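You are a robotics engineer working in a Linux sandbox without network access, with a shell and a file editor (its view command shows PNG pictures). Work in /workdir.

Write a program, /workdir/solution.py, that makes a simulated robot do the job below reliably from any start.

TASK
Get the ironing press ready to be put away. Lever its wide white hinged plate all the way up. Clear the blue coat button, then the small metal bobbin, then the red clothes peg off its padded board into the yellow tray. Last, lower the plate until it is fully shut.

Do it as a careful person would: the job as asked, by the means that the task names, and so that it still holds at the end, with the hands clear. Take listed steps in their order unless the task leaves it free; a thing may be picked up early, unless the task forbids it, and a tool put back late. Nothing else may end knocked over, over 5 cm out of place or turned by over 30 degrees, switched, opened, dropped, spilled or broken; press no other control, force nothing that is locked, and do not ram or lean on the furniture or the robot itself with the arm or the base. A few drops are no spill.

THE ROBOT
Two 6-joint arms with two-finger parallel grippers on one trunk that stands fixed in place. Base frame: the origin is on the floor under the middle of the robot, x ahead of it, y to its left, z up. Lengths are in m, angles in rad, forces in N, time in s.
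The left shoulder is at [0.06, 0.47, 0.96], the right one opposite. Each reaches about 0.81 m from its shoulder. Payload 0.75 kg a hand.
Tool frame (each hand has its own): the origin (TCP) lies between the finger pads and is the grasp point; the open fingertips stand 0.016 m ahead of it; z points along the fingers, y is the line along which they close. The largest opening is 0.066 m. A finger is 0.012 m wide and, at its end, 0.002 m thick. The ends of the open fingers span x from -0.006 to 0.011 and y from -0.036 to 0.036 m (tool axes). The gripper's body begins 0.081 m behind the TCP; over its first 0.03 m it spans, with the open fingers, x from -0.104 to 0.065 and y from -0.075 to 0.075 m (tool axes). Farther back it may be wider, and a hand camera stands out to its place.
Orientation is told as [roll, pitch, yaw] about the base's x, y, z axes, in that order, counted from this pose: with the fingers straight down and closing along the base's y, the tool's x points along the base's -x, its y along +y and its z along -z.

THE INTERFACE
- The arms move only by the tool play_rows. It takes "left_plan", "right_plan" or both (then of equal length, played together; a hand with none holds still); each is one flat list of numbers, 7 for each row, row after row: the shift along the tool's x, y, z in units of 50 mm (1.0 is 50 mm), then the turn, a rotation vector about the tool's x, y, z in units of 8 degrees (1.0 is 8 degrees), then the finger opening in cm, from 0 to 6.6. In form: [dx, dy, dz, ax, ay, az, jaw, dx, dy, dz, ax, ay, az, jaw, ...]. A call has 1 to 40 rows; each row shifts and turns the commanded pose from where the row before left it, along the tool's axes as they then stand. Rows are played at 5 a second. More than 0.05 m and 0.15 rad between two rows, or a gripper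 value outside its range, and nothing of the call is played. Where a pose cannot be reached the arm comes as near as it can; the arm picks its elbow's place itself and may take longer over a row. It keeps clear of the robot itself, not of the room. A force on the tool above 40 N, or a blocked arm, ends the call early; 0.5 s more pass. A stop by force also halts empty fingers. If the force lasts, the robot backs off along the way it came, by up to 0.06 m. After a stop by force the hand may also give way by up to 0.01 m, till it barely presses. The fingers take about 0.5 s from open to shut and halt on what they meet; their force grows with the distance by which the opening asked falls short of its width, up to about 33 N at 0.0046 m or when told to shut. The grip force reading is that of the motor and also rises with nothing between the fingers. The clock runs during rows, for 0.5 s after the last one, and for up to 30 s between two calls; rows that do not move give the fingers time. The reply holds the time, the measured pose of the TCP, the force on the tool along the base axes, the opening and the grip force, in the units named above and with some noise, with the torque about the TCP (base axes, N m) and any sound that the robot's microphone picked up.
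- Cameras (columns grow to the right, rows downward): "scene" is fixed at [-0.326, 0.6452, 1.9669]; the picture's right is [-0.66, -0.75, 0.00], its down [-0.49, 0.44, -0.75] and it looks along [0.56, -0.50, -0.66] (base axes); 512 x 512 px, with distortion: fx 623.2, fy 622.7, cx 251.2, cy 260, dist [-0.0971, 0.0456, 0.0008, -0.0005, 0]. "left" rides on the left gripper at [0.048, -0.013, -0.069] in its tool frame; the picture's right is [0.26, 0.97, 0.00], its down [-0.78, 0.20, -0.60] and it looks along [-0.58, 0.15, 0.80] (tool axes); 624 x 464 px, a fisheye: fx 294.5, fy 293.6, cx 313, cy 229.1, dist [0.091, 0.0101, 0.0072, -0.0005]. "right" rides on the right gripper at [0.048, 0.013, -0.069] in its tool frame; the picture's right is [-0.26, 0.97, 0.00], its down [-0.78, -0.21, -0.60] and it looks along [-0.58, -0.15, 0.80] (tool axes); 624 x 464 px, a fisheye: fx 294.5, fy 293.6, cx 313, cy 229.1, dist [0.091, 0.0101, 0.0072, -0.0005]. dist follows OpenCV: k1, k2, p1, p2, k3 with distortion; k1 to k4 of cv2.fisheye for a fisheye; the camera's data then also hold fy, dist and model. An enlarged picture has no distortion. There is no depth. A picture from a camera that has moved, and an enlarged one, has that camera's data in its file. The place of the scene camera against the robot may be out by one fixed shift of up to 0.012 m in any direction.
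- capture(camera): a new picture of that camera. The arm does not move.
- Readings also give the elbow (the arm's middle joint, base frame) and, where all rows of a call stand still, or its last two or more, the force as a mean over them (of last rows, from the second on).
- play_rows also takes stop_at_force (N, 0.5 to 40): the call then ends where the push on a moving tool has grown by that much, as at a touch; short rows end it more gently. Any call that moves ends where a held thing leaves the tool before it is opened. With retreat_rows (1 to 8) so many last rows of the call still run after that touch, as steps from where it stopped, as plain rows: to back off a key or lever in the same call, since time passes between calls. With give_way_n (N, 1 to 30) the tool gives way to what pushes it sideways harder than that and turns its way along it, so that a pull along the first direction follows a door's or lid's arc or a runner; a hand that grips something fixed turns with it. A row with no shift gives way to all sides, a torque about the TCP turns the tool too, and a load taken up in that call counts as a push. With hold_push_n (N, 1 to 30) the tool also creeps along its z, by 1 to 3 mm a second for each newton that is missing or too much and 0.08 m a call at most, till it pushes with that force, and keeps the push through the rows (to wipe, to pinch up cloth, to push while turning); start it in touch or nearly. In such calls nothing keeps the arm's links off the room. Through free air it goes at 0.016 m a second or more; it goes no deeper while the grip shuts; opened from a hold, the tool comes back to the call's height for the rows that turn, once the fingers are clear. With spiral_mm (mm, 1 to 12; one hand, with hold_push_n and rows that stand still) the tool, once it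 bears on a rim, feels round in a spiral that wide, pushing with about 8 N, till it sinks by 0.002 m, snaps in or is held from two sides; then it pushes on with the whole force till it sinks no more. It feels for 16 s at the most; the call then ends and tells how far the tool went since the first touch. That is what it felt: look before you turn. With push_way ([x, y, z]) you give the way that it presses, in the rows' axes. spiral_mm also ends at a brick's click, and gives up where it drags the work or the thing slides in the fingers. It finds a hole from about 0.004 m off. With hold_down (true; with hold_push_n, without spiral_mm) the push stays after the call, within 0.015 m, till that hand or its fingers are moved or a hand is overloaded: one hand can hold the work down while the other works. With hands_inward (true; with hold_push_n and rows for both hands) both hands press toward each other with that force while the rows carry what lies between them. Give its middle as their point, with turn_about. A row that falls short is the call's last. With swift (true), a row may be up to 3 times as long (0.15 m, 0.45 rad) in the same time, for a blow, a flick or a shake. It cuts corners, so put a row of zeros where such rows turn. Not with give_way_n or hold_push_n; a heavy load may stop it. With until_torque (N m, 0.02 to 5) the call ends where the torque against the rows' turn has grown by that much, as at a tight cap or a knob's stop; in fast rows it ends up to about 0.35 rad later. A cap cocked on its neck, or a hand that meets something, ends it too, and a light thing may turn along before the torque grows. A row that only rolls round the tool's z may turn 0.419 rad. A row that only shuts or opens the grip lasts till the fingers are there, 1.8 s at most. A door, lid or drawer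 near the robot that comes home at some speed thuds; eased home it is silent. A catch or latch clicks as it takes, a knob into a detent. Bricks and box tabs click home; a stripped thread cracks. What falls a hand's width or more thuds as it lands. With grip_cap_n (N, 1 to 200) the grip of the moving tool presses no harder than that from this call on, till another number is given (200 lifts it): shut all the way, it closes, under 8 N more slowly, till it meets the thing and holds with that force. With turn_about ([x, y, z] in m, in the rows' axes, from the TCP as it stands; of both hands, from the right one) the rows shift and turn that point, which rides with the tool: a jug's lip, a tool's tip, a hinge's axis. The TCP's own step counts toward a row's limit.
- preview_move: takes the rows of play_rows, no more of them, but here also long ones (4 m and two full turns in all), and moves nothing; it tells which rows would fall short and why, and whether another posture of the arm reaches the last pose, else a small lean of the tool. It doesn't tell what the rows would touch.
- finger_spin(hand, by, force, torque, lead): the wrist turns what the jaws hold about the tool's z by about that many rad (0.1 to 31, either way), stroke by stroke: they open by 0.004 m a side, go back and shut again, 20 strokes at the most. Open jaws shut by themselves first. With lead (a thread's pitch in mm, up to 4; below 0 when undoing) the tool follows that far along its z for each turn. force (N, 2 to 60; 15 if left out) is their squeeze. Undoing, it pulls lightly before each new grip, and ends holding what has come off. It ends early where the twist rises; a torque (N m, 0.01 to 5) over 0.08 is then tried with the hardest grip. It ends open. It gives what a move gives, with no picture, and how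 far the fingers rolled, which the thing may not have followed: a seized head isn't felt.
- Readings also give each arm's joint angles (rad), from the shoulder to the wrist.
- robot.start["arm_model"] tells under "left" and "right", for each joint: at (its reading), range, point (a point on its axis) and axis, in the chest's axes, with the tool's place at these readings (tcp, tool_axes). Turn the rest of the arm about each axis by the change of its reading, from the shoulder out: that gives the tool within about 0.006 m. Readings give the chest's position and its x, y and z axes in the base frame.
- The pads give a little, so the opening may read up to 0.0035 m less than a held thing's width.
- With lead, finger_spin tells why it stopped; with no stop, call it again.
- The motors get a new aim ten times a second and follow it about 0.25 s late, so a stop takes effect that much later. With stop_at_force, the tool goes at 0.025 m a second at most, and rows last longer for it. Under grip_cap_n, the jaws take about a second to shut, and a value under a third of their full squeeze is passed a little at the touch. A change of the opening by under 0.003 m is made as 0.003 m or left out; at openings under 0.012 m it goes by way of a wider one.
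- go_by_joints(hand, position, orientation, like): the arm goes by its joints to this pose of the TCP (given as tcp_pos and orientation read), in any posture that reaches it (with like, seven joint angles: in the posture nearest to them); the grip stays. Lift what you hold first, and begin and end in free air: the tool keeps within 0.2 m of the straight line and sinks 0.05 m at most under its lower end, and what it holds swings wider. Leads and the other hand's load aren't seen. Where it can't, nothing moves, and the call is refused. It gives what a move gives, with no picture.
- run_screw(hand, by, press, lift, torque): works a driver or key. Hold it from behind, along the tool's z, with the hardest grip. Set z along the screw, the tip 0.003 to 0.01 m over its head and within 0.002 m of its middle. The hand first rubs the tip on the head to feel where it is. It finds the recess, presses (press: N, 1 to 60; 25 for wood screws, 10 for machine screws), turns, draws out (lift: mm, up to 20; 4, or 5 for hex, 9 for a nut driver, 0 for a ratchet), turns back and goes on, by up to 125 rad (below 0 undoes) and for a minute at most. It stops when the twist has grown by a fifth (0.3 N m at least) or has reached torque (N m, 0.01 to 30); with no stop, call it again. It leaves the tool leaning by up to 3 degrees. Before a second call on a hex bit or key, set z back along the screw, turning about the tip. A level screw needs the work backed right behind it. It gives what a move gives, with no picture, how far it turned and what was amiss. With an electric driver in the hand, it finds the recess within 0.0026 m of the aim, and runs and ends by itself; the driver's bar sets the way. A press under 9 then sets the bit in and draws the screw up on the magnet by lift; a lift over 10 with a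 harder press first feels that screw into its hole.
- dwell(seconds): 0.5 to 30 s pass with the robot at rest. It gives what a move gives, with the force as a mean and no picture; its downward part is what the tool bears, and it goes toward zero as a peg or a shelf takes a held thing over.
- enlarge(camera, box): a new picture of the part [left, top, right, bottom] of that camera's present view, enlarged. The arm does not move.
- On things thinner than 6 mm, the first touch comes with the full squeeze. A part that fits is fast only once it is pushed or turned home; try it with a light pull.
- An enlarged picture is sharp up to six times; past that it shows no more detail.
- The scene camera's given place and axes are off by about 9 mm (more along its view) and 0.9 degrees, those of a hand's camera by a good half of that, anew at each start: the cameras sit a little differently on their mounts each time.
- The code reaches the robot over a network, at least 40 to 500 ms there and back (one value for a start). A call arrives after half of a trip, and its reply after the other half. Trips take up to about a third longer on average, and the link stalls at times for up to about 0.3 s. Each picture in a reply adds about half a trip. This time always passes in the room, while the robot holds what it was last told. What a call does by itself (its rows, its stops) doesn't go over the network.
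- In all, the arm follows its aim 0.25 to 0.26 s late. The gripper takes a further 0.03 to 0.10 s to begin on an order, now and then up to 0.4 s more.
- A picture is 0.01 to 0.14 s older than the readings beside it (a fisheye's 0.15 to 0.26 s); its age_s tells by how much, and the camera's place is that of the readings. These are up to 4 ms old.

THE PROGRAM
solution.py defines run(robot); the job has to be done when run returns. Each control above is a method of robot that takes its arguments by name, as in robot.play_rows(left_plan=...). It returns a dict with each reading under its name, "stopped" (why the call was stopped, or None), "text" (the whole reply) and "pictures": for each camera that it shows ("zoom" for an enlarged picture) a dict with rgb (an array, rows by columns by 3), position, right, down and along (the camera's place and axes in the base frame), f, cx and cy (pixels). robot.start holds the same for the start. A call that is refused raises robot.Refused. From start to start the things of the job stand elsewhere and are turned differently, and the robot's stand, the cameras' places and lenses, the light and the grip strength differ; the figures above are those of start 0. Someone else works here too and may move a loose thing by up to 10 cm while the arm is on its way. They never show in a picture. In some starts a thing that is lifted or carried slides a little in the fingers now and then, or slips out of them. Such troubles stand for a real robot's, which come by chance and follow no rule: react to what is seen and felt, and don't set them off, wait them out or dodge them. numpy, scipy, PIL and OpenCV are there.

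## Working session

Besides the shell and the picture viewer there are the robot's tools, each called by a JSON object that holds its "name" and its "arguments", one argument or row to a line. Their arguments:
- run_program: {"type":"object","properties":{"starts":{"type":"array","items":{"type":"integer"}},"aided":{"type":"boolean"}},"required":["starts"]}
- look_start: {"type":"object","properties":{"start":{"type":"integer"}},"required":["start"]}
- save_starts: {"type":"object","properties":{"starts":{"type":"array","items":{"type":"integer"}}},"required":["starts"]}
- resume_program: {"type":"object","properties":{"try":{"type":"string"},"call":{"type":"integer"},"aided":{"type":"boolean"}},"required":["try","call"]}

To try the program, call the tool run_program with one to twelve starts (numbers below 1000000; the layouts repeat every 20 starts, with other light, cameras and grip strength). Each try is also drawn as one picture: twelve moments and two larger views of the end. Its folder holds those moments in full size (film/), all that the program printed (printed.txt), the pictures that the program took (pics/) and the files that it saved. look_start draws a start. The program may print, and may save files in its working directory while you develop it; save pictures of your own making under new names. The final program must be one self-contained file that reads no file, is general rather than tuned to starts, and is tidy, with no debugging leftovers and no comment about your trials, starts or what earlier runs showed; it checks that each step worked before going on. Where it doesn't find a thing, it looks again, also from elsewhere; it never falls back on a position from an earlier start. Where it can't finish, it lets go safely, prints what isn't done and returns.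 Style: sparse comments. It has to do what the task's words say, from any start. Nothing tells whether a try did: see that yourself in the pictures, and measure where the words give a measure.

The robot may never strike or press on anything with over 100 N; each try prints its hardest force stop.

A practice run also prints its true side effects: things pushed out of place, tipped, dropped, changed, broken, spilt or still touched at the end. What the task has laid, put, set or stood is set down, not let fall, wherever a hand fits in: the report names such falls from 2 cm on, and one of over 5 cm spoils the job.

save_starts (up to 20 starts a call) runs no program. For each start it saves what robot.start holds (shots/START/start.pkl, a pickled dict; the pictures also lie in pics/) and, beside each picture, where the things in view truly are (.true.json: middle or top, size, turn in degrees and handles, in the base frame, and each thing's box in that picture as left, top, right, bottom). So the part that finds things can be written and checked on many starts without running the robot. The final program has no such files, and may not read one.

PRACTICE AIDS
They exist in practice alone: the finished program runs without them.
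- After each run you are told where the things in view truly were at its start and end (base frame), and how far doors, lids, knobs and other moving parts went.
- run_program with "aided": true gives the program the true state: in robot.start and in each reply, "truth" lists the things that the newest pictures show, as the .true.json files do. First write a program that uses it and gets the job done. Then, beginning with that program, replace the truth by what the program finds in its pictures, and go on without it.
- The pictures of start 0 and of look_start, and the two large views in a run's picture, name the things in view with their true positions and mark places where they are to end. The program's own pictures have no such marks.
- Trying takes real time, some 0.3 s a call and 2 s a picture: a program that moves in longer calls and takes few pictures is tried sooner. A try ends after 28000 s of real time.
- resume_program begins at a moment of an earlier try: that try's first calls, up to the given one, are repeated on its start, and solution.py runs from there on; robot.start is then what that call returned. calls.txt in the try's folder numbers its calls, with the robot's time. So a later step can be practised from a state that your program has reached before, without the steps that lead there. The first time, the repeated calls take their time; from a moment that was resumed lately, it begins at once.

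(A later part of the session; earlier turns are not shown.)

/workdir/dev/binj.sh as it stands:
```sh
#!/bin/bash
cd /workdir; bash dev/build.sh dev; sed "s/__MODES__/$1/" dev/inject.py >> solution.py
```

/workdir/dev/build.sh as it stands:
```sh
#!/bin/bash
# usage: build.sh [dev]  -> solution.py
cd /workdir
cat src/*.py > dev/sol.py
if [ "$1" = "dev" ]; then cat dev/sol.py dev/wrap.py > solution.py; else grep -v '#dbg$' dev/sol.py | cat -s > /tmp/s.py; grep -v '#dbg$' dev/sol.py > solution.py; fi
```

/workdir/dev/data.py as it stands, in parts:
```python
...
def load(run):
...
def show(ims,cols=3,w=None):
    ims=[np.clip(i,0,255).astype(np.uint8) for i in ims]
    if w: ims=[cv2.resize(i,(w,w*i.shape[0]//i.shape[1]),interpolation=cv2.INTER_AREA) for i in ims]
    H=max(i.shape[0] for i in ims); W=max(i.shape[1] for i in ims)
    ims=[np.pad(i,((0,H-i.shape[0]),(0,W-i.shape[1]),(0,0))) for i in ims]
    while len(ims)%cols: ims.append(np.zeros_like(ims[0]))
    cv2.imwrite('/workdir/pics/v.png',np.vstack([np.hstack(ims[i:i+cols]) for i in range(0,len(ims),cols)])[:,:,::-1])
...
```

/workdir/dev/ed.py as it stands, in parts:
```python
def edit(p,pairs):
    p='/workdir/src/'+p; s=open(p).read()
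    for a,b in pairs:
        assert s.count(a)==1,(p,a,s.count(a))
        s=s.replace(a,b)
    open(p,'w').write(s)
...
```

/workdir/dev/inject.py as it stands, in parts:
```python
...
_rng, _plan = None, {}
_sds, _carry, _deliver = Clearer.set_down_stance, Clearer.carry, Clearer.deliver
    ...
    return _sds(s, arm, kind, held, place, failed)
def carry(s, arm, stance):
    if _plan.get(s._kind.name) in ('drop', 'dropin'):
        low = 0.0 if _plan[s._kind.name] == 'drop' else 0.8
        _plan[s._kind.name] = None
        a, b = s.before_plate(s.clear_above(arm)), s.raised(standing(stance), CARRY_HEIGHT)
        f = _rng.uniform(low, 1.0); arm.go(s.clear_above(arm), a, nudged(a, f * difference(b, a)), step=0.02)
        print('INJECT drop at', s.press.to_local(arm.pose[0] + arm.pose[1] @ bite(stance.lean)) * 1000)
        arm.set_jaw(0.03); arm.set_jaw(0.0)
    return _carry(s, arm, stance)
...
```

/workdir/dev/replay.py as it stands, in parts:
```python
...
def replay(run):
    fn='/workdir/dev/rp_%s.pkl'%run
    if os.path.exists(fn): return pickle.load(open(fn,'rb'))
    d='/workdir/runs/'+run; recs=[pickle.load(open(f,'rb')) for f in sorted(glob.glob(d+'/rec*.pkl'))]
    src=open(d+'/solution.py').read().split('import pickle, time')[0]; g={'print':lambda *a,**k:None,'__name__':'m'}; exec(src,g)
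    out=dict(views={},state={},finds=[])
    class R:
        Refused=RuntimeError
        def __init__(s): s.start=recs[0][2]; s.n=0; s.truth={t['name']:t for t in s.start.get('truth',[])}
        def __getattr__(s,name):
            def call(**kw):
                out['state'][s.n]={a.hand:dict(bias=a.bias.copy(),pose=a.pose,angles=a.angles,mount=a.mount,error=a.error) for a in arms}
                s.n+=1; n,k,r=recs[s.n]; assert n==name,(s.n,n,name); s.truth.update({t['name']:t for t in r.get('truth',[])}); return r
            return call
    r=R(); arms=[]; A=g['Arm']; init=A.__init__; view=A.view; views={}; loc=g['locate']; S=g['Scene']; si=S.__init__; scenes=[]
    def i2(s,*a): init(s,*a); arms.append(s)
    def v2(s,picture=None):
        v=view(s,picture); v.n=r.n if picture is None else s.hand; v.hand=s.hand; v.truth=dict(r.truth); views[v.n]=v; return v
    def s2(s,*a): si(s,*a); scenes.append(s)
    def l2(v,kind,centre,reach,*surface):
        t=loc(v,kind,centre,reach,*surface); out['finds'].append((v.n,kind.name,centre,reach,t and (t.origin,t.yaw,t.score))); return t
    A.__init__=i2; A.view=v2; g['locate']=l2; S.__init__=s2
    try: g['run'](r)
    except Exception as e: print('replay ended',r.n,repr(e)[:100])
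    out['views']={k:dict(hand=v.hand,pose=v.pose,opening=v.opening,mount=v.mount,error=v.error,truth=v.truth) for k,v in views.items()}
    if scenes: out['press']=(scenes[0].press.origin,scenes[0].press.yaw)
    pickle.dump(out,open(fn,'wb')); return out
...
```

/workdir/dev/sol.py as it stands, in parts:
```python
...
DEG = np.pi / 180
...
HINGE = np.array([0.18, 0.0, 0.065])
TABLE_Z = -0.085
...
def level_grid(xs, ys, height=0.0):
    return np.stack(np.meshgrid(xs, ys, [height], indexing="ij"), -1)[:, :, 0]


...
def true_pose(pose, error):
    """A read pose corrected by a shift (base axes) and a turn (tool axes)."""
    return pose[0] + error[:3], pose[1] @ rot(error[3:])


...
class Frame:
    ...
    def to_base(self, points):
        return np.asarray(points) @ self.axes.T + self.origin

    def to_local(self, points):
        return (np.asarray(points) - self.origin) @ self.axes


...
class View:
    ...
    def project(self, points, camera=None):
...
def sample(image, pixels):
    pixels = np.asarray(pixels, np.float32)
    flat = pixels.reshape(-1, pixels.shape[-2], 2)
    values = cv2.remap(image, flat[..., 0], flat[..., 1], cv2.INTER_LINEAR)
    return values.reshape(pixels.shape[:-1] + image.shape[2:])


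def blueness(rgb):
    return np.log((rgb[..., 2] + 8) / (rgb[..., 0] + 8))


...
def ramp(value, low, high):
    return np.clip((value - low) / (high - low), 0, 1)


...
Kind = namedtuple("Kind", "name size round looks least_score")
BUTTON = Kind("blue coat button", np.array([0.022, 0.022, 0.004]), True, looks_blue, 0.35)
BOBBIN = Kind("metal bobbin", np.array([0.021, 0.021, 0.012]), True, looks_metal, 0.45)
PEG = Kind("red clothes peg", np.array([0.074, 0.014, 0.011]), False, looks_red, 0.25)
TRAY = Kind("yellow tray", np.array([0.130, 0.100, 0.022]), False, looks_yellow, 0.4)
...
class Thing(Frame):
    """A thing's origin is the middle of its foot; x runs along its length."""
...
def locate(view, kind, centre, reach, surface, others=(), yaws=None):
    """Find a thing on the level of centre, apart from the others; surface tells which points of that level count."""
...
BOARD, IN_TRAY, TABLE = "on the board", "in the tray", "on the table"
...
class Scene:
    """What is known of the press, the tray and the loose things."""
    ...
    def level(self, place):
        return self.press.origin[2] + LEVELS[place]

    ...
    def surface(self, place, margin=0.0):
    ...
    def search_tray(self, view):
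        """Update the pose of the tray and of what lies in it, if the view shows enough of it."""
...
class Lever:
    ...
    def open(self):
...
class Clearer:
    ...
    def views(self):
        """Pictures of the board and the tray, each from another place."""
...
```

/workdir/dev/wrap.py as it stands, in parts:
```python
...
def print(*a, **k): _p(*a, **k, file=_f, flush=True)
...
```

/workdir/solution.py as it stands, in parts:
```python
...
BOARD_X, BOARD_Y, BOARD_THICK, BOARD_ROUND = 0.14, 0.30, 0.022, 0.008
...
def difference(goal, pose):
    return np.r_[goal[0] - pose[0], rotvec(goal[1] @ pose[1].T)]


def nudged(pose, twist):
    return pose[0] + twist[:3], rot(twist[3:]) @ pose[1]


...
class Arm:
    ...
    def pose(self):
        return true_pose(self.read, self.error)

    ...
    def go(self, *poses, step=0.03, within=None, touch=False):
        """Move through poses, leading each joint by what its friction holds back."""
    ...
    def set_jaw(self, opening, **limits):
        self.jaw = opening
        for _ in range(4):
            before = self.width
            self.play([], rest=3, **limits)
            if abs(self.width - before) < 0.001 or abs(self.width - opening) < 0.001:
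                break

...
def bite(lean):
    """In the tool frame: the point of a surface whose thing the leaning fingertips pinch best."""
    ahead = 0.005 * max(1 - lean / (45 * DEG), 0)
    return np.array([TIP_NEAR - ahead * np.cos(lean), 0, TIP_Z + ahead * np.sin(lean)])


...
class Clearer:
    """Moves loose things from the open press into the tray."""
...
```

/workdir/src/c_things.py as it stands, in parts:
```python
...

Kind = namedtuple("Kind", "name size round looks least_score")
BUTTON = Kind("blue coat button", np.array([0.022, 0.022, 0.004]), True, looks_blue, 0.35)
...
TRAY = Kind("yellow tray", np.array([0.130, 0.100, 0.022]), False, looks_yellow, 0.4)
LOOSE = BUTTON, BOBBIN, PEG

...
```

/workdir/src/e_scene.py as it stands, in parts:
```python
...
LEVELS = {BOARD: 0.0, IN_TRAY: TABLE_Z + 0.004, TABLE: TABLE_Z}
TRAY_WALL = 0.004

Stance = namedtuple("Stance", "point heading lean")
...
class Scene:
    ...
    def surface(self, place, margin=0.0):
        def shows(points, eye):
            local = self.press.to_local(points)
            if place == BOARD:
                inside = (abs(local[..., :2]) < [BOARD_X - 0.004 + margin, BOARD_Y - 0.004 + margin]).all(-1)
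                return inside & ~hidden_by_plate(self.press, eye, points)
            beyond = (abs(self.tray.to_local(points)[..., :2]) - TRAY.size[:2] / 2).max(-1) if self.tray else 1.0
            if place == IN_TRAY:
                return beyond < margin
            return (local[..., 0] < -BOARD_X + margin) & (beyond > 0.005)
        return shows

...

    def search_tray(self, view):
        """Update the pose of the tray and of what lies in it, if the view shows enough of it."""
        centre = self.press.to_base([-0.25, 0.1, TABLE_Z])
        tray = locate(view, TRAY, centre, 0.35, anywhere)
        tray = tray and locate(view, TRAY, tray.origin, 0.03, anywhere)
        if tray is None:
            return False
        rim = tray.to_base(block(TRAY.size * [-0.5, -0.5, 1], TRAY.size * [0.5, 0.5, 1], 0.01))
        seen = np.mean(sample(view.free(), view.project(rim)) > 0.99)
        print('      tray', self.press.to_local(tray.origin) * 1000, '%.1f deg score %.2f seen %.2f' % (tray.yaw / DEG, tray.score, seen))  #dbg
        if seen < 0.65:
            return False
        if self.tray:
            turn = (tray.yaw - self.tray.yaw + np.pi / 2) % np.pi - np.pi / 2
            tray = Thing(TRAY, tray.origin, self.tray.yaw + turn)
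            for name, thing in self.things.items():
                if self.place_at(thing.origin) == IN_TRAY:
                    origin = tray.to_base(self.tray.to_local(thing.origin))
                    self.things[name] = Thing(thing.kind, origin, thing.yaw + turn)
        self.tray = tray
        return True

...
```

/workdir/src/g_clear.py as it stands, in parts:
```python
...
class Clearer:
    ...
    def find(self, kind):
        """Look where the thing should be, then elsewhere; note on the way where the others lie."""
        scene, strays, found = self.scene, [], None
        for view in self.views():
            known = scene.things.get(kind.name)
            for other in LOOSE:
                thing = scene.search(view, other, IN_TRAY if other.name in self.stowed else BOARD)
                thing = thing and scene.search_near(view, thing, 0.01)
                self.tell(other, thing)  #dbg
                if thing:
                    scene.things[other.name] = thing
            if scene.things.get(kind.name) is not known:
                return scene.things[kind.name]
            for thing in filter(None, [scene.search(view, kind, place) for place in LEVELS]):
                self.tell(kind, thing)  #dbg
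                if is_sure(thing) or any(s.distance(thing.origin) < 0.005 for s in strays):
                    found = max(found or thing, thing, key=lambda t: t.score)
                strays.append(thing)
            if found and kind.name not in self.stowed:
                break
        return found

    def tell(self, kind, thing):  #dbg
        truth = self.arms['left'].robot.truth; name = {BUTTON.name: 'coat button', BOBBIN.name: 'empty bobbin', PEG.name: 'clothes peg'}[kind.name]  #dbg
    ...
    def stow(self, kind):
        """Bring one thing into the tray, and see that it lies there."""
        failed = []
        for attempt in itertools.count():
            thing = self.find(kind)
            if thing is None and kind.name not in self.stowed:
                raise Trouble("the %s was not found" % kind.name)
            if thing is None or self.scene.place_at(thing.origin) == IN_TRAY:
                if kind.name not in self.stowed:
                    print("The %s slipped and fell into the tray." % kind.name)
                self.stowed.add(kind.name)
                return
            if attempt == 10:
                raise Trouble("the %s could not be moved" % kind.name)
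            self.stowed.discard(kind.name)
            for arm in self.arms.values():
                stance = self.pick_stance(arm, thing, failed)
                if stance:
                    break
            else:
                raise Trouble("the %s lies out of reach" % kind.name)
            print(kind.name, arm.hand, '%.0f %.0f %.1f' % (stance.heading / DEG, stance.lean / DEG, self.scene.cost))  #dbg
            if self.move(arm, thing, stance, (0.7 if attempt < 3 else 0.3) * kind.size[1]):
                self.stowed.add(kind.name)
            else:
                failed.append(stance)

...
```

View /workdir/pics/v.png

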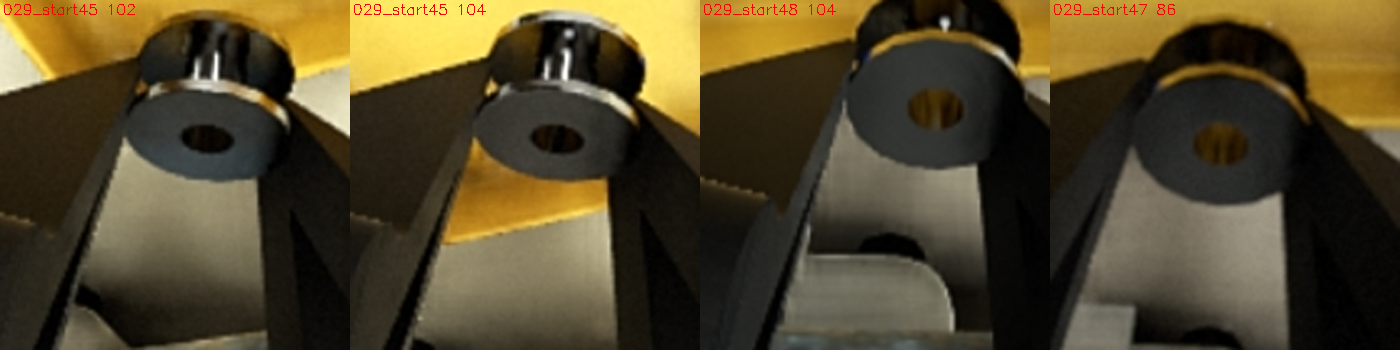

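```bash
cd /workdir && grep -a "" runs/028_start47/log.txt | sed -n '/INJECT metal/,$p' | grep -a "metal bobbin\|view\|STOP" | cut -c1-130 | head -60; echo; grep -a "" runs/028_start45/log.txt | sed -n '/LOST/,$p' | grep -a "blue\|view" | cut -c1-130
```

```text
INJECT metal bobbin dropin
   view (-0.26, 0.22, 0.16) (np.int64(52), np.float64(0.48167517711580227))
      metal bobbin None None true [-229.  185.  -71.]
      metal bobbin [-360.8   70.1  -85. ] 0.52 on the table yaw 0 true [-229.  185.  -71.]
   view (-0.2, 0.1, 0.14) (np.int64(91), np.float64(1.085091488790398))
      metal bobbin None None true [-229.  185.  -71.]
   view (-0.22, 0.28, 0.14) (np.int64(68), np.float64(1.528419506127467))
      metal bobbin None None true [-229.  185.  -71.]
      metal bobbin [-189.7   88.2  -85. ] 0.56 on the table yaw 0 true [-229.  185.  -71.]
   view (-0.34, 0.28, 0.16) (np.int64(44), np.float64(1.3520375469635333))
      metal bobbin None None true [-229.  185.  -71.]
      metal bobbin [-279.6  332.9  -85. ] 0.65 on the table yaw 0 true [-229.  185.  -71.]
metal bobbin left -32 8 0.1
      metal bobbin [-284.5  350.8  -85. ] 0.46 on the table yaw 0 true [-229.  185.  -71.]
  [128] STOP reach
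   view (-0.26, 0.22, 0.16) (np.int64(53), np.float64(0.6492212545359759))
      metal bobbin None None true [-229.  185.  -71.]
      metal bobbin [-269.7  285.8  -85. ] 0.52 on the table yaw 0 true [-229.  185.  -71.]
   view (-0.2, 0.1, 0.14) (np.int64(86), np.float64(0.492889556037942))
      metal bobbin None None true [-229.  185.  -71.]
   view (-0.22, 0.28, 0.14) (np.int64(66), np.float64(0.8848015751322891))
      metal bobbin None None true [-229.  185.  -71.]
      metal bobbin [-196.6   88.   -85. ] 0.56 on the table yaw 0 true [-229.  185.  -71.]
   view (-0.34, 0.28, 0.16) (np.int64(46), np.float64(0.9409555947101694))
      metal bobbin None None true [-229.  185.  -71.]
      metal bobbin [-279.5  331.1  -85. ] 0.65 on the table yaw 0 true [-229.  185.  -71.]
metal bobbin left -62 12 0.3
      metal bobbin None None true [-229.  185.  -71.]
   view (-0.26, 0.22, 0.16) (np.int64(37), np.float64(1.0793438233365134))
      metal bobbin None None true [-229.  185.  -71.]
      metal bobbin [-357.5 -209.9  -85. ] 0.50 on the table yaw 0 true [-229.  185.  -71.]
   view (-0.2, 0.1, 0.14) (np.int64(85), np.float64(1.2761326143071123))
      metal bobbin None None true [-229.  185.  -71.]
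   view (-0.22, 0.28, 0.14) (np.int64(61), np.float64(0.3882010069391548))
      metal bobbin None None true [-229.  185.  -71.]
      metal bobbin [-194.9   86.3  -85. ] 0.55 on the table yaw 0 true [-229.  185.  -71.]
   view (-0.34, 0.28, 0.16) (np.int64(43), np.float64(0.7518180182745687))
      metal bobbin None None true [-229.  185.  -71.]
      metal bobbin [-279.6  334.6  -85. ] 0.65 on the table yaw 0 true [-229.  185.  -71.]
metal bobbin left -1 12 0.3
      metal bobbin None None true [-229.  185.  -71.]
   view (-0.26, 0.22, 0.16) (np.int64(42), np.float64(0.7149234632094743))
      metal bobbin None None true [-229.  185.  -71.]
      metal bobbin [-358.7 -236.2  -85. ] 0.50 on the table yaw 0 true [-229.  185.  -71.]
   view (-0.2, 0.1, 0.14) (np.int64(83), np.float64(0.6389107252542725))
      metal bobbin None None true [-229.  185.  -71.]
   view (-0.22, 0.28, 0.14) (np.int64(59), np.float64(0.7066509436111246))
      metal bobbin None None true [-229.  185.  -71.]
      metal bobbin [-194.9   86.3  -85. ] 0.56 on the table yaw 0 true [-229.  185.  -71.]
   view (-0.34, 0.28, 0.16) (np.int64(47), np.float64(0.8449315573280353))
      metal bobbin None None true [-229.  185.  -71.]
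      metal bobbin [-279.6  332.9  -85. ] 0.64 on the table yaw 0 true [-229.  185.  -71.]
metal bobbin left -92 12 0.7
      metal bobbin None None true [-229.  185.  -71.]
   view (-0.26, 0.22, 0.16) (np.int64(49), np.float64(0.5711369949119098))
      metal bobbin None None true [-229.  185.  -71.]
      metal bobbin [-358.  -192.4  -85. ] 0.53 on the table yaw 0 true [-229.  185.  -71.]
   view (-0.2, 0.1, 0.14) (np.int64(92), np.float64(0.8713585510009499))
      metal bobbin None None true [-229.  185.  -71.]
   view (-0.22, 0.28, 0.14) (np.int64(64), np.float64(0.8377214457688723))

   view (-0.26, 0.22, 0.16) (np.int64(54), np.float64(0.5986136606693868))
      blue coat button None None true [-176.  275.  -70.]
   view (-0.2, 0.1, 0.14) (np.int64(88), np.float64(1.1171273205596555))
      blue coat button None None true [-176.  275.  -70.]
   view (-0.22, 0.28, 0.14) (np.int64(57), np.float64(0.9317331563236706))
      blue coat button None None true [-176.  275.  -70.]
   view (-0.34, 0.28, 0.16) (np.int64(53), np.float64(0.3827980755740862))
      blue coat button None None true [-176.  275.  -70.]
      blue coat button [-171.6  273.5  -81. ] 0.48 in the tray yaw 0 true [-176.  275.  -70.]
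   view (-0.24, -0.15, 0.16) (np.int64(74), np.float64(0.9731322711970493))
      blue coat button None None true [-176.  275.  -70.]
Stopped because the blue coat button was not found. Not done: put the blue coat button into the tray; put the metal bobbin into th
```

```bash
cd /workdir/dev && cat > t66.py <<'EOF'
from data import *
V=load('028_start47'); ks=[k for k in V if isinstance(k,int) and 105<k<125]; print(ks)
V2=load('028_start45'); k2=[k for k in V2 if isinstance(k,int) and k>60]; print(k2)
show([V[k].rgb for k in ks[:5]]+[V2[k].rgb for k in k2[-5:-1]],3,520)
EOF
python t66.py
```

```text
[110, 116, 118, 120, 122, 124]
[61, 63, 69, 71, 73, 75, 78]
```

View /workdir/pics/v.png

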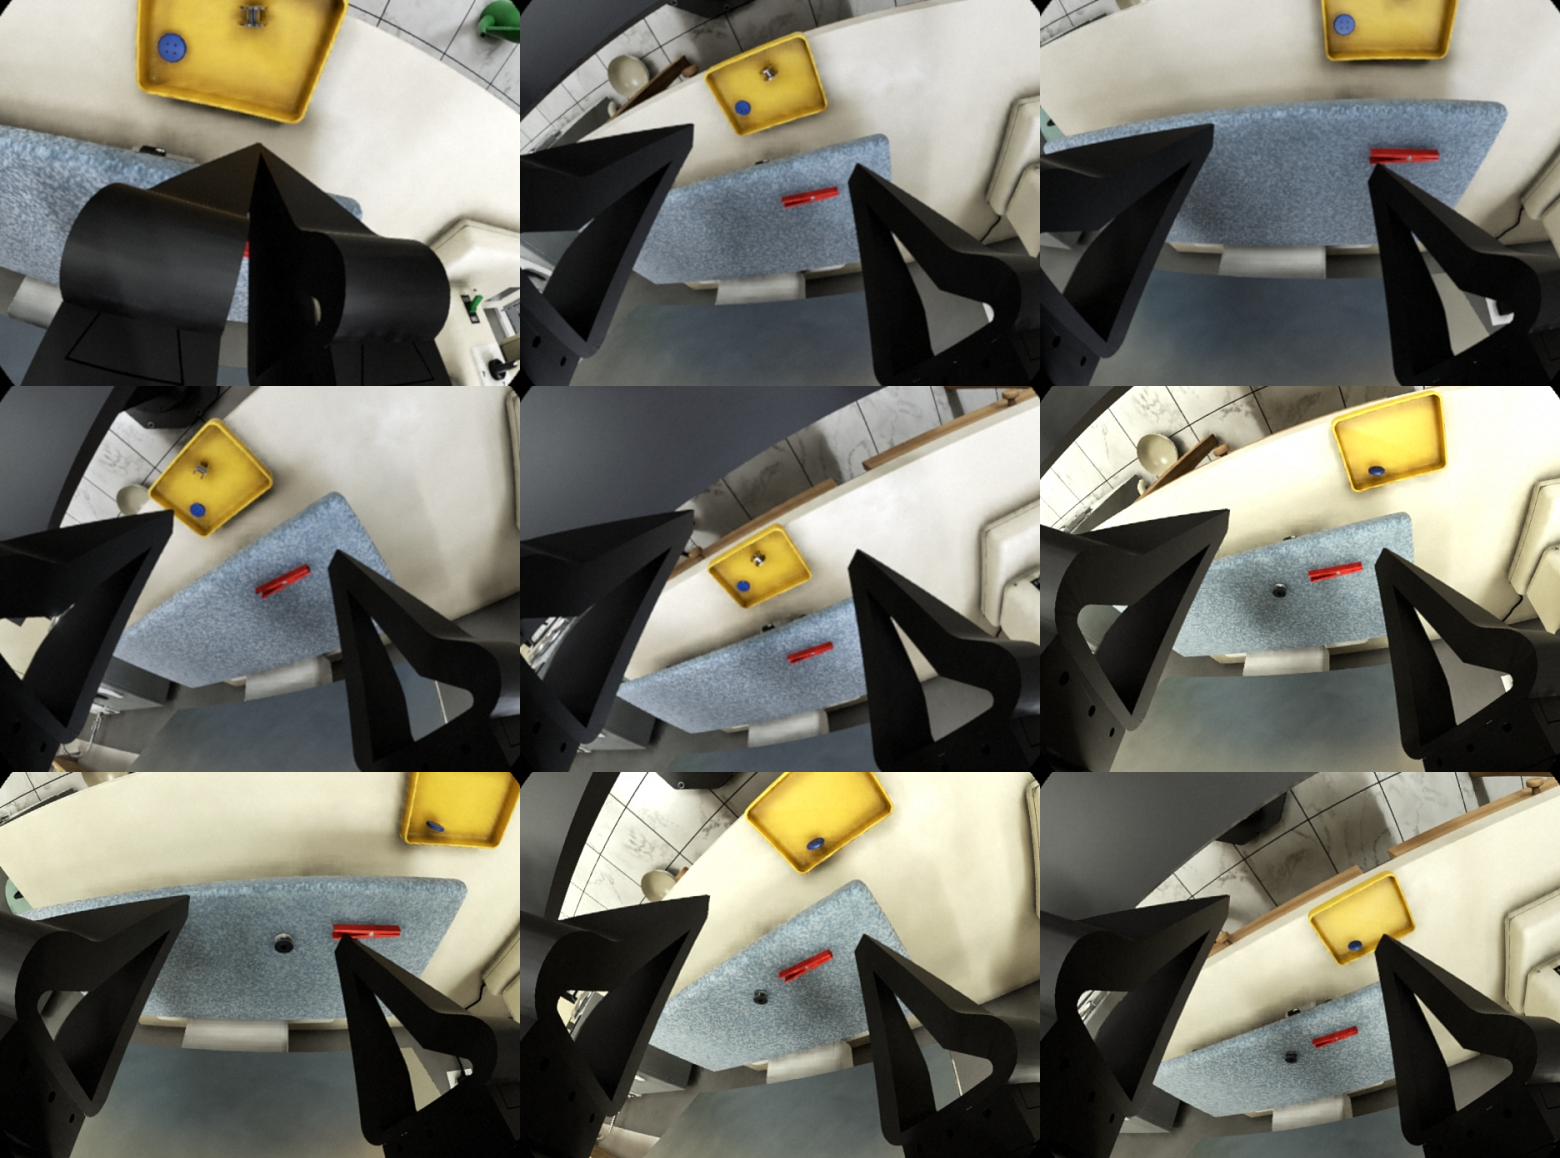

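```bash
cd /workdir
cd dev && cat > replay2.py <<'EOF'
"""views(run): like replay.views but keeps the injected tail of the run's program."""
import replay, re
src=open('/workdir/dev/replay.py').read().replace("src=open(d+'/solution.py').read().split('import pickle, time')[0];","full=open(d+'/solution.py').read(); src=full.split('import pickle, time')[0]+''.join(full.partition('# dev only')[1:]);")
exec(src)
EOF
rm -f rp_028* rp_027*; cat > t67.py <<'EOF'
from data import *
import sol, sys, replay2 as replay
for run in ('028_start47','028_start45','029_start50'):
    V,press,o=replay.views(run)
    ks=[k for k in V if isinstance(k,int) and k in o['views'] and o['views'][k]['hand']=='left']
    ims=[]
    for k in ks:
        v=V[k]; tcp,_=true_pose(v.pose,v.error); l=press.to_local(tcp)
        if abs(l[2]-.16)<.012 and l[0]<-.24 and v.opening>.06:
            g=press.to_base(level_grid(np.arange(-.40,-.10,.001),np.arange(-.3,.5,.001),TABLE_Z)); im=sample(v.rgb,v.project(g)).copy()
            for x in (-.28,-.27): im[int(round((x+.4)*1000)),::6]=[255,0,255]
            ims.append(im)
    globals().setdefault('A',[]).extend(ims[:2])
show(A,2)
EOF
time python t67.py
```

```text
real	1m43.479s
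user	1m37.641s
sys	0m6.950s
```

View /workdir/pics/v.png

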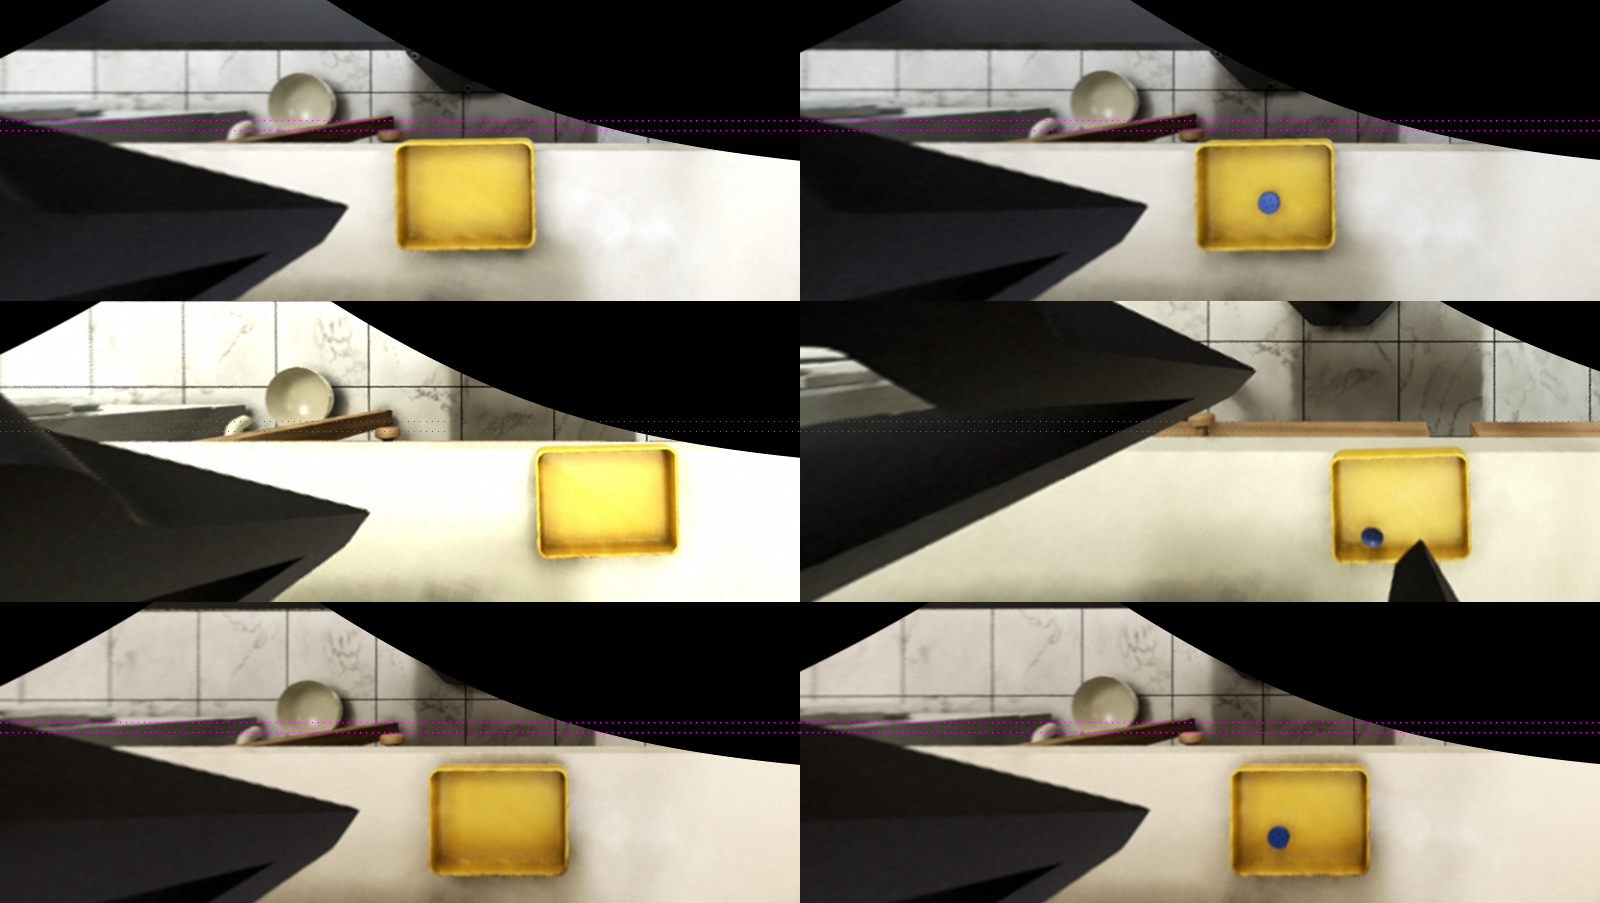

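```bash
cd /workdir/dev && cat > t68.py <<'EOF'
from data import *
import sol, sys, replay2 as replay
sol.print=lambda *a,**k:None
def looks_foreign(rgb, seen, _):
    return ramp(blueness(rgb) - np.median(blueness(rgb)[seen]), LO, HI)
names={'coat button':BUTTON,'empty bobbin':BOBBIN,'clothes peg':PEG}
LO,HI=float(sys.argv[1]),float(sys.argv[2]); D=float(sys.argv[3])
K=Kind('t',np.array([D,D,0.012]),True,looks_foreign,0.05)
for run in sys.argv[4:]:
    V,press,o=replay.views(run); out=[]
    for k in [k for k in V if isinstance(k,int) and k in o['views'] and o['views'][k]['hand']=='left']:
        v=V[k]; tcp,_=true_pose(v.pose,v.error); l=press.to_local(tcp)
        if not (.125<l[2]<.175 and v.opening>.06) or 'battery tray' not in v.truth: continue
        s=Scene(press); loc=lambda n: press.to_base(np.array(v.truth[n]['centre'])-v.truth['ironing press plate']['pivot']+HINGE)
        yaw=lambda n:[x for kk,x in v.truth[n].items() if 'turn' in kk or 'yaw' in kk][0]*DEG
        s.tray=Thing(TRAY,np.r_[loc('battery tray')[:2],s.level(TABLE)],yaw('battery tray')); s.search_tray(v)
        others=[]; odd=None
        for n,kind in names.items():
            if n in v.truth and v.truth[n]['centre'][2]<.85:
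                if v.truth[n]['centre'][2]-kind.size[2]/2>.8065 and kind.round: odd=loc(n)
                else: others.append(Thing(kind,np.r_[loc(n)[:2],s.level(IN_TRAY)],yaw(n)))
        t=locate(v,K,np.r_[s.tray.origin[:2],s.level(IN_TRAY)],.09,s.surface(IN_TRAY),others)
        out.append('%d:%s%s'%(k,t and '%.2f'%t.score,'' if odd is None else '*%.0f'%(1000*np.linalg.norm((t.origin-odd)[:2])) if t else '*'))
    print(run,' '.join(out))
EOF
time python t68.py 0.3 0.9 0.012 028_start45 028_start47 029_start45 029_start48 029_start50 029_start47 022_start29 022_start33; python t68.py 0.3 0.9 0.016 028_start45 028_start47 029_start45 029_start48
```

```text
028_start45 44:0.15 69:0.71*4 71:0.53*5 73:0.69*3 75:0.80*6
028_start47 45:0.15 70:0.16 90:0.16 92:0.16 116:0.43*3 118:0.16*30 120:0.28*3 122:0.48*5 131:0.46*3 133:0.18*3 135:0.30*4 137:0.43*4 143:0.41*3 145:0.16*23 147:0.29*68 149:0.47*5 155:0.42*3 157:0.16*40 159:0.28*4 161:0.47*5 168:0.43*4 170:0.18*5 172:0.27*3 174:0.47*6 187:0.44*3 189:0.16*36 191:0.31*3 193:0.48*5 208:0.41*3 210:0.16*34 212:0.29*3 214:0.45*3 220:0.42*3 222:0.16*45 224:0.29*4 226:0.45*5 236:0.39*3 238:0.17*4 240:0.30*3 242:0.48*4 247:0.43*3 249:0.18*3 251:0.26*73 253:0.42*6
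029_start45 48:0.15 85:0.15 87:0.16 89:0.15 117:0.15 119:0.15 145:0.15 147:0.16 149:0.15 151:0.16 153:0.15
029_start48 44:0.16 78:0.19 80:0.18 114:0.16 116:0.16 145:0.17 147:0.16 149:0.16
029_start50 46:0.15 72:0.16 74:0.16 79:0.16 108:0.16 110:0.15 136:0.16 138:0.16 140:0.16
029_start47 43:0.16 70:0.16 72:0.16 96:0.15 98:0.16 129:0.16 131:0.16 133:0.16
022_start29 45:0.16 73:0.15 75:0.15 80:0.15 109:0.16 111:0.15 130:0.16 132:0.16 134:0.16
022_start33 56:0.20 82:0.16 84:0.16 109:0.16 111:0.18 135:0.19 137:0.16 139:0.18
028_start45 44:0.14 69:0.53*4 71:0.41*7 73:0.53*3 75:0.62*5
028_start47 45:0.14 70:0.15 90:0.15 92:0.15 116:0.29*2 118:0.15*11 120:0.21*4 122:0.35*4 131:0.29*2 133:0.16*2 135:0.21*4 137:0.27*4 143:0.28*3 145:0.15*21 147:0.27*71 149:0.36*4 155:0.28*3 157:0.15*23 159:0.22*4 161:0.33*5 168:0.27*3 170:0.16*5 172:0.20*3 174:0.30*5 187:0.29*3 189:0.15*34 191:0.23*4 193:0.34*5 208:0.26*3 210:0.15*33 212:0.22*4 214:0.38*4 220:0.28*3 222:0.15*29 224:0.22*4 226:0.28*5 236:0.25*3 238:0.15*5 240:0.28*65 242:0.36*4 247:0.28*3 249:0.16*3 251:0.22*76 253:0.28*6
029_start45 48:0.14 85:0.14 87:0.15 89:0.14 117:0.14 119:0.14 145:0.14 147:0.15 149:0.14 151:0.14 153:0.14
029_start48 44:0.15 78:0.15 80:0.15 114:0.15 116:0.15 145:0.15 147:0.15 149:0.15
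real	0m35.600s
user	0m34.819s
sys	0m1.918s
```

```bash
cd /workdir/dev && grep -n "TABLE_Z\|BOARD_X" ../src/c_press.py | head -4; cat > /tmp/e7.py <<'EOF'
import sys; sys.path.insert(0, '/workdir/dev')
from ed import edit
edit('c_things.py', [
('''Kind = namedtuple(''', '''def looks_foreign(rgb, seen, _):
    """Greyer or bluer than the tray."""
    return ramp(blueness(rgb) - np.median(blueness(rgb)[seen]), 0.3, 0.9)


Kind = namedtuple('''),
('''LOOSE = BUTTON''', '''LUMP = Kind("lump", np.array([0.012, 0.012, 0.012]), True, looks_foreign, 0.33)
LOOSE = BUTTON'''),
])
edit('e_scene.py', [
("TRAY_WALL = 0.004\n", "TRAY_WALL, TABLE_FRONT = 0.004, -0.25\n"),
("            return (local[..., 0] < -BOARD_X + margin) & (beyond > 0.005)\n", "            return (TABLE_FRONT < local[..., 0]) & (local[..., 0] < -BOARD_X + margin) & (beyond > 0.005)\n"),
("    def search_tray(self", '''    def search_tumbled(self, view, kind):
        """A thing that has come to lie on its edge in the tray shows only as a lump among the others."""
        centre = np.r_[self.tray.origin[:2], self.level(IN_TRAY)]
        others = [thing for thing in self.things.values() if thing.kind is not kind]
        lump = locate(view, LUMP, centre, 0.09, self.surface(IN_TRAY), others)
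        return lump and Thing(kind, lump.origin, 0.0, lump.score)

    def search_tray(self'''),
])
edit('g_clear.py', [
("        scene, strays, found = self.scene, [], None\n", "        scene, strays, tumbled, found = self.scene, [], None, None\n"),
("""                break
        return found
""", """                break
            tumbled = tumbled or scene.search_tumbled(view, kind)
        return found or tumbled
"""),
("""                if kind.name not in self.stowed:
                    print("The %s slipped and fell into the tray." % kind.name)
                self.stowed.add(kind.name)
                return
""", """                if kind.name not in self.stowed:
                    print("The %s slipped and fell into the tray." % kind.name)
                    self.scene.things[kind.name] = thing
                    self.stowed.add(kind.name)
                return
"""),
])
EOF
python /tmp/e7.py; cd ..; bash dev/build.sh && python dev/lint.py; cd dev && python smoke.py 029_start50 ../solution.py 2>&1 | tail -1 | cut -c1-150
```

```text
23:                best = (score[i], Press(points[i] + rot(Z * yaw) @ X * BOARD_X, yaw, AJAR))
48:    x, y = BOARD_X - BOARD_ROUND, BOARD_Y - BOARD_ROUND
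146:    foot = HINGE * X + TABLE_Z * Z
unused ['run']
double blanks [] lines 1444
long []
dbg []
reached 163 of 164 calls 206 | Done: the button, the bobbin and the peg are in the tray, and the press is shut.
```

```bash
cd /workdir && python - <<'EOF'
p='dev/inject.py'; s=open(p).read()
i=s.index('def carry(')
s=s[:i]+'''def carry(s, arm, held, stance):
    if _plan.get(s._kind.name) == 'drop':
        _plan[s._kind.name] = None
        way = []; arm.go = lambda *p, **k: way.extend(p); _carry(s, arm, held, stance); del arm.go
        i = _rng.integers(2, len(way))
        arm.go(*way[:i], nudged(way[i - 1], _rng.uniform(0.3, 1) * difference(way[i], way[i - 1])), step=0.02)
        print('INJECT drop at', s.press.to_local(arm.pose[0] + arm.pose[1] @ bite(stance.lean)) * 1000)
        arm.set_jaw(0.03); arm.set_jaw(0.0)
        return False
    return _carry(s, arm, held, stance)
Clearer.set_down_stance, Clearer.carry, Clearer.deliver = sds, carry, deliver
'''
open(p,'w').write(s)
EOF
mkdir -p dev/src_030 && cp src/*.py dev/src_030/; bash dev/binj.sh "['drop']"
```

```text
(no output)
```

{"name": "run_program", "arguments": {
  "starts": [45,41,43,54],
  "aided": true
}}

```text
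start 45: the program ran to its end; ended at 231 s after 125 calls; force stops 10, the hardest at 56 N; side effects: button was dropped, not set down; coat button was let fall 8 cm into its place; picture: runs/030_start45/film.png
truly, at the start (base frame, m): ironing press plate middle [0.59, -0.09, 0.998], turned to 25.0 degrees (shut 0.0, open 60.0); coat button middle [0.52, -0.07, 0.887], turned 90.0 degrees; battery tray middle [0.374, 0.211, 0.811], turned -88.0 degrees; empty bobbin middle [0.51, 0.01, 0.891], turned 90.0 degrees; clothes peg middle [0.495, 0.1, 0.89], turned 90.0 degrees; sewing machine stitch dial middle [0.548, 0.48, 1.0], turned to 0.0 degrees (shut 0.0, open 180.0); red thread spool middle [0.64, 0.48, 1.106], turned 90.0 degrees; sewing machine handwheel middle [0.62, 0.418, 1.02], turned to 0.0 degrees (shut 0.0, open 360.0); sewing machine run switch middle [0.547, 0.48, 0.905], turned to -0.0 degrees (shut 0.0, open 50.0); bobbin winder spindle middle [0.63, 0.6, 1.083], turned to 0.0 degrees (shut 0.0, open 360.0); sewing machine winder switch middle [0.62, 0.66, 1.093], turned to -0.0 degrees (shut 0.0, open 50.0); sewing machine middle [0.595, 0.66, 0.97], turned -90.0 degrees
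truly, at the end (base frame, m): ironing press plate middle [0.648, -0.09, 1.086], turned to 59.7 degrees (shut 0.0, open 60.0); coat button middle [0.433, -0.068, 0.802], turned 98.0 degrees; battery tray middle [0.374, 0.211, 0.811], turned -88.0 degrees; empty bobbin middle [0.51, 0.01, 0.891], turned 90.0 degrees; clothes peg middle [0.495, 0.1, 0.89], turned 90.0 degrees; ironing press heat dial middle [0.477, 0.04, 0.834], turned to 0.0 degrees (shut 0.0, open 180.0); ironing press heating shoe middle [0.619, -0.09, 1.076], turned to 1.2 degrees (shut -2.0, open 2.0); ironing press middle [0.62, -0.09, 0.875], turned -90.0 degrees; right sewing drawer middle [0.506, -0.05, 0.684], slid to 0.0 (shut 0.0, open 0.32)
truly, parts that move: ironing press plate turns from 0 (shut) to 60 (open) degrees: 25 at the start, 24.2 to 60 on the way, 59.7 at the end; sewing machine stitch dial turns from 0 (shut) to 180 (open) degrees: 0 at the start, 0 to 0 on the way, 0 at the end; sewing machine handwheel turns from 0 (shut) to 360 (open) degrees: 0 at the start, 0 to 0 on the way, 0 at the end; sewing machine run switch turns from 0 (shut) to 50 (open) degrees: -0 at the start, -0 to -0 on the way, -0 at the end; bobbin winder spindle turns from 0 (shut) to 360 (open) degrees: 0 at the start, 0 to 0 on the way, 0 at the end; sewing machine winder switch turns from 0 (shut) to 50 (open) degrees: -0 at the start, -0 to -0 on the way, -0 at the end; ironing press heating shoe turns from -2 (shut) to 2 (open) degrees: 0.7 at the start, 0.5 to 1.2 on the way, 1.2 at the end; ironing press heat dial turns from 0 (shut) to 180 (open) degrees: 0 at the start, 0 to 0 on the way, 0 at the end

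start 41: the program ran to its end; ended at 162 s after 78 calls; force stops 0; side effects: button on the floor; picture: runs/030_start41/film.png
truly, at the start (base frame, m): ironing press plate middle [0.54, -0.04, 0.998], turned to 25.0 degrees (shut 0.0, open 60.0); coat button middle [0.47, -0.02, 0.887], turned 90.0 degrees; battery tray middle [0.326, 0.094, 0.811], turned -91.0 degrees; empty bobbin middle [0.46, 0.06, 0.891], turned 90.0 degrees; clothes peg middle [0.445, 0.15, 0.89], turned 90.0 degrees; sewing machine stitch dial middle [0.498, 0.53, 1.0], turned to 0.0 degrees (shut 0.0, open 180.0); red thread spool middle [0.59, 0.53, 1.106], turned 90.0 degrees; sewing machine handwheel middle [0.57, 0.468, 1.02], turned to 0.0 degrees (shut 0.0, open 360.0); sewing machine run switch middle [0.497, 0.53, 0.905], turned to -0.0 degrees (shut 0.0, open 50.0); bobbin winder spindle middle [0.58, 0.65, 1.083], turned to 0.0 degrees (shut 0.0, open 360.0); sewing machine middle [0.545, 0.71, 0.97], turned -90.0 degrees
truly, at the end (base frame, m): ironing press plate middle [0.598, -0.04, 1.086], turned to 59.8 degrees (shut 0.0, open 60.0); battery tray middle [0.326, 0.094, 0.811], turned -91.0 degrees; empty bobbin middle [0.46, 0.06, 0.891], turned 90.0 degrees; clothes peg middle [0.445, 0.15, 0.89], turned 90.0 degrees; sewing machine stitch dial middle [0.498, 0.53, 1.0], turned to 0.0 degrees (shut 0.0, open 180.0); ironing press heating shoe middle [0.569, -0.04, 1.076], turned to 1.2 degrees (shut -2.0, open 2.0); sewing machine handwheel middle [0.57, 0.468, 1.02], turned to 0.0 degrees (shut 0.0, open 360.0); sewing machine run switch middle [0.497, 0.53, 0.905], turned to -0.0 degrees (shut 0.0, open 50.0); ironing press heat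 dial middle [0.427, 0.09, 0.834], turned to 0.0 degrees (shut 0.0, open 180.0); ironing press middle [0.57, -0.04, 0.875], turned -90.0 degrees; right sewing drawer middle [0.456, 0.0, 0.684], slid to 0.0 (shut 0.0, open 0.32)
truly, parts that move: ironing press plate turns from 0 (shut) to 60 (open) degrees: 25 at the start, 24.8 to 60 on the way, 59.8 at the end; sewing machine stitch dial turns from 0 (shut) to 180 (open) degrees: 0 at the start, 0 to 0 on the way, 0 at the end; sewing machine handwheel turns from 0 (shut) to 360 (open) degrees: 0 at the start, 0 to 0 on the way, 0 at the end; sewing machine run switch turns from 0 (shut) to 50 (open) degrees: -0 at the start, -0 to -0 on the way, -0 at the end; bobbin winder spindle turns from 0 (shut) to 360 (open) degrees: 0 at the start, 0 to 0 on the way, 0 at the end; ironing press heat dial turns from 0 (shut) to 180 (open) degrees: 0 at the start, 0 to 0 on the way, 0 at the end; ironing press heating shoe turns from -2 (shut) to 2 (open) degrees: 0.7 at the start, 0.6 to 1.2 on the way, 1.2 at the end; right sewing drawer slides from 0 (shut) to 320 (open) mm: 0 at the start, 0 to 0 on the way, 0 at the end

start 43: the program ran to its end; ended at 272 s after 175 calls; force stops 0; side effects: peg was dropped, not set down; clothes peg was let fall 11 cm into its place; picture: runs/030_start43/film.png
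truly, at the start (base frame, m): ironing press plate middle [0.59, -0.04, 0.998], turned to 25.0 degrees (shut 0.0, open 60.0); coat button middle [0.52, -0.02, 0.887], turned 90.0 degrees; battery tray middle [0.369, 0.118, 0.811], turned -87.0 degrees; empty bobbin middle [0.51, 0.06, 0.891], turned 90.0 degrees; clothes peg middle [0.495, 0.15, 0.89], turned 90.0 degrees; sewing machine stitch dial middle [0.548, 0.53, 1.0], turned to 0.0 degrees (shut 0.0, open 180.0); red thread spool middle [0.64, 0.53, 1.106], turned 90.0 degrees; sewing machine handwheel middle [0.62, 0.468, 1.02], turned to 0.0 degrees (shut 0.0, open 360.0); sewing machine run switch middle [0.547, 0.53, 0.905], turned to -0.0 degrees (shut 0.0, open 50.0); bobbin winder spindle middle [0.63, 0.65, 1.083], turned to 0.0 degrees (shut 0.0, open 360.0); sewing machine winder switch middle [0.62, 0.71, 1.093], turned to -0.0 degrees (shut 0.0, open 50.0); sewing machine middle [0.595, 0.71, 0.97], turned -90.0 degrees
truly, at the end (base frame, m): ironing press plate middle [0.647, -0.04, 1.086], turned to 59.6 degrees (shut 0.0, open 60.0); coat button middle [0.375, 0.153, 0.806], turned 82.0 degrees; battery tray middle [0.356, 0.126, 0.811], turned -85.0 degrees; empty bobbin middle [0.394, 0.092, 0.81], turned -84.0 degrees; clothes peg middle [0.431, 0.143, 0.805], turned 91.0 degrees; ironing press heating shoe middle [0.619, -0.04, 1.075], turned to 1.2 degrees (shut -2.0, open 2.0); ironing press middle [0.62, -0.04, 0.875], turned -90.0 degrees; right sewing drawer middle [0.506, 0.0, 0.684], slid to 0.0 (shut 0.0, open 0.32)
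truly, parts that move: ironing press plate turns from 0 (shut) to 60 (open) degrees: 25 at the start, 24.8 to 60 on the way, 59.6 at the end; sewing machine stitch dial turns from 0 (shut) to 180 (open) degrees: 0 at the start, 0 to 0 on the way, 0 at the end; sewing machine handwheel turns from 0 (shut) to 360 (open) degrees: 0 at the start, 0 to 0 on the way, 0 at the end; sewing machine run switch turns from 0 (shut) to 50 (open) degrees: -0 at the start, -0 to -0 on the way, -0 at the end; bobbin winder spindle turns from 0 (shut) to 360 (open) degrees: 0 at the start, 0 to 0 on the way, 0 at the end; sewing machine winder switch turns from 0 (shut) to 50 (open) degrees: -0 at the start, -0 to -0 on the way, -0 at the end; ironing press heat dial turns from 0 (shut) to 180 (open) degrees: 0 at the start, 0 to 0 on the way, 0 at the end; ironing press heating shoe turns from -2 (shut) to 2 (open) degrees: 0.7 at the start, 0.6 to 1.2 on the way, 1.2 at the end

start 54: the program ran to its end; ended at 314 s after 183 calls; force stops 0; side effects: empty bobbin was let fall 3 cm into its place; clothes peg was let fall 4 cm into its place; picture: runs/030_start54/film.png
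truly, at the start (base frame, m): ironing press plate middle [0.54, -0.09, 0.998], turned to 25.0 degrees (shut 0.0, open 60.0); coat button middle [0.47, -0.07, 0.887], turned 90.0 degrees; battery tray middle [0.34, 0.11, 0.811], turned 90.0 degrees; empty bobbin middle [0.46, 0.01, 0.891], turned 90.0 degrees; clothes peg middle [0.445, 0.1, 0.89], turned 90.0 degrees; sewing machine stitch dial middle [0.498, 0.48, 1.0], turned to 0.0 degrees (shut 0.0, open 180.0); red thread spool middle [0.59, 0.48, 1.106], turned 90.0 degrees; sewing machine handwheel middle [0.57, 0.418, 1.02], turned to 0.0 degrees (shut 0.0, open 360.0); bobbin winder spindle middle [0.58, 0.6, 1.083], turned to 0.0 degrees (shut 0.0, open 360.0); sewing machine run switch middle [0.497, 0.48, 0.905], turned to -0.0 degrees (shut 0.0, open 50.0); sewing machine winder switch middle [0.57, 0.66, 1.093], turned to -0.0 degrees (shut 0.0, open 50.0); sewing machine middle [0.545, 0.66, 0.97], turned -90.0 degrees
truly, at the end (base frame, m): ironing press plate middle [0.536, -0.09, 0.921], turned to -0.0 degrees (shut 0.0, open 60.0); coat button middle [0.365, 0.093, 0.806], turned 100.0 degrees; battery tray middle [0.341, 0.114, 0.811], turned 90.0 degrees; empty bobbin middle [0.349, 0.075, 0.81], turned 124.0 degrees; clothes peg middle [0.344, 0.134, 0.809], turned -177.0 degrees; sewing machine stitch dial middle [0.498, 0.48, 1.0], turned to 0.0 degrees (shut 0.0, open 180.0); sewing machine handwheel middle [0.57, 0.418, 1.02], turned to 0.0 degrees (shut 0.0, open 360.0); ironing press heating shoe middle [0.53, -0.09, 0.892], turned to 0.0 degrees (shut -2.0, open 2.0)
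truly, parts that move: ironing press plate turns from 0 (shut) to 60 (open) degrees: 25 at the start, -0 to 60 on the way, -0 at the end; sewing machine stitch dial turns from 0 (shut) to 180 (open) degrees: 0 at the start, 0 to 0 on the way, 0 at the end; sewing machine handwheel turns from 0 (shut) to 360 (open) degrees: 0 at the start, 0 to 0 on the way, 0 at the end; bobbin winder spindle turns from 0 (shut) to 360 (open) degrees: 0 at the start, 0 to 0 on the way, 0 at the end; sewing machine run switch turns from 0 (shut) to 50 (open) degrees: -0 at the start, -0 to -0 on the way, -0 at the end; sewing machine winder switch turns from 0 (shut) to 50 (open) degrees: -0 at the start, -0 to -0 on the way, -0 at the end; ironing press heating shoe turns from -2 (shut) to 2 (open) degrees: 0.7 at the start, 0 to 1.2 on the way, 0 at the end; right sewing drawer slides from 0 (shut) to 320 (open) mm: 0 at the start, 0 to 0 on the way, 0 at the end
```

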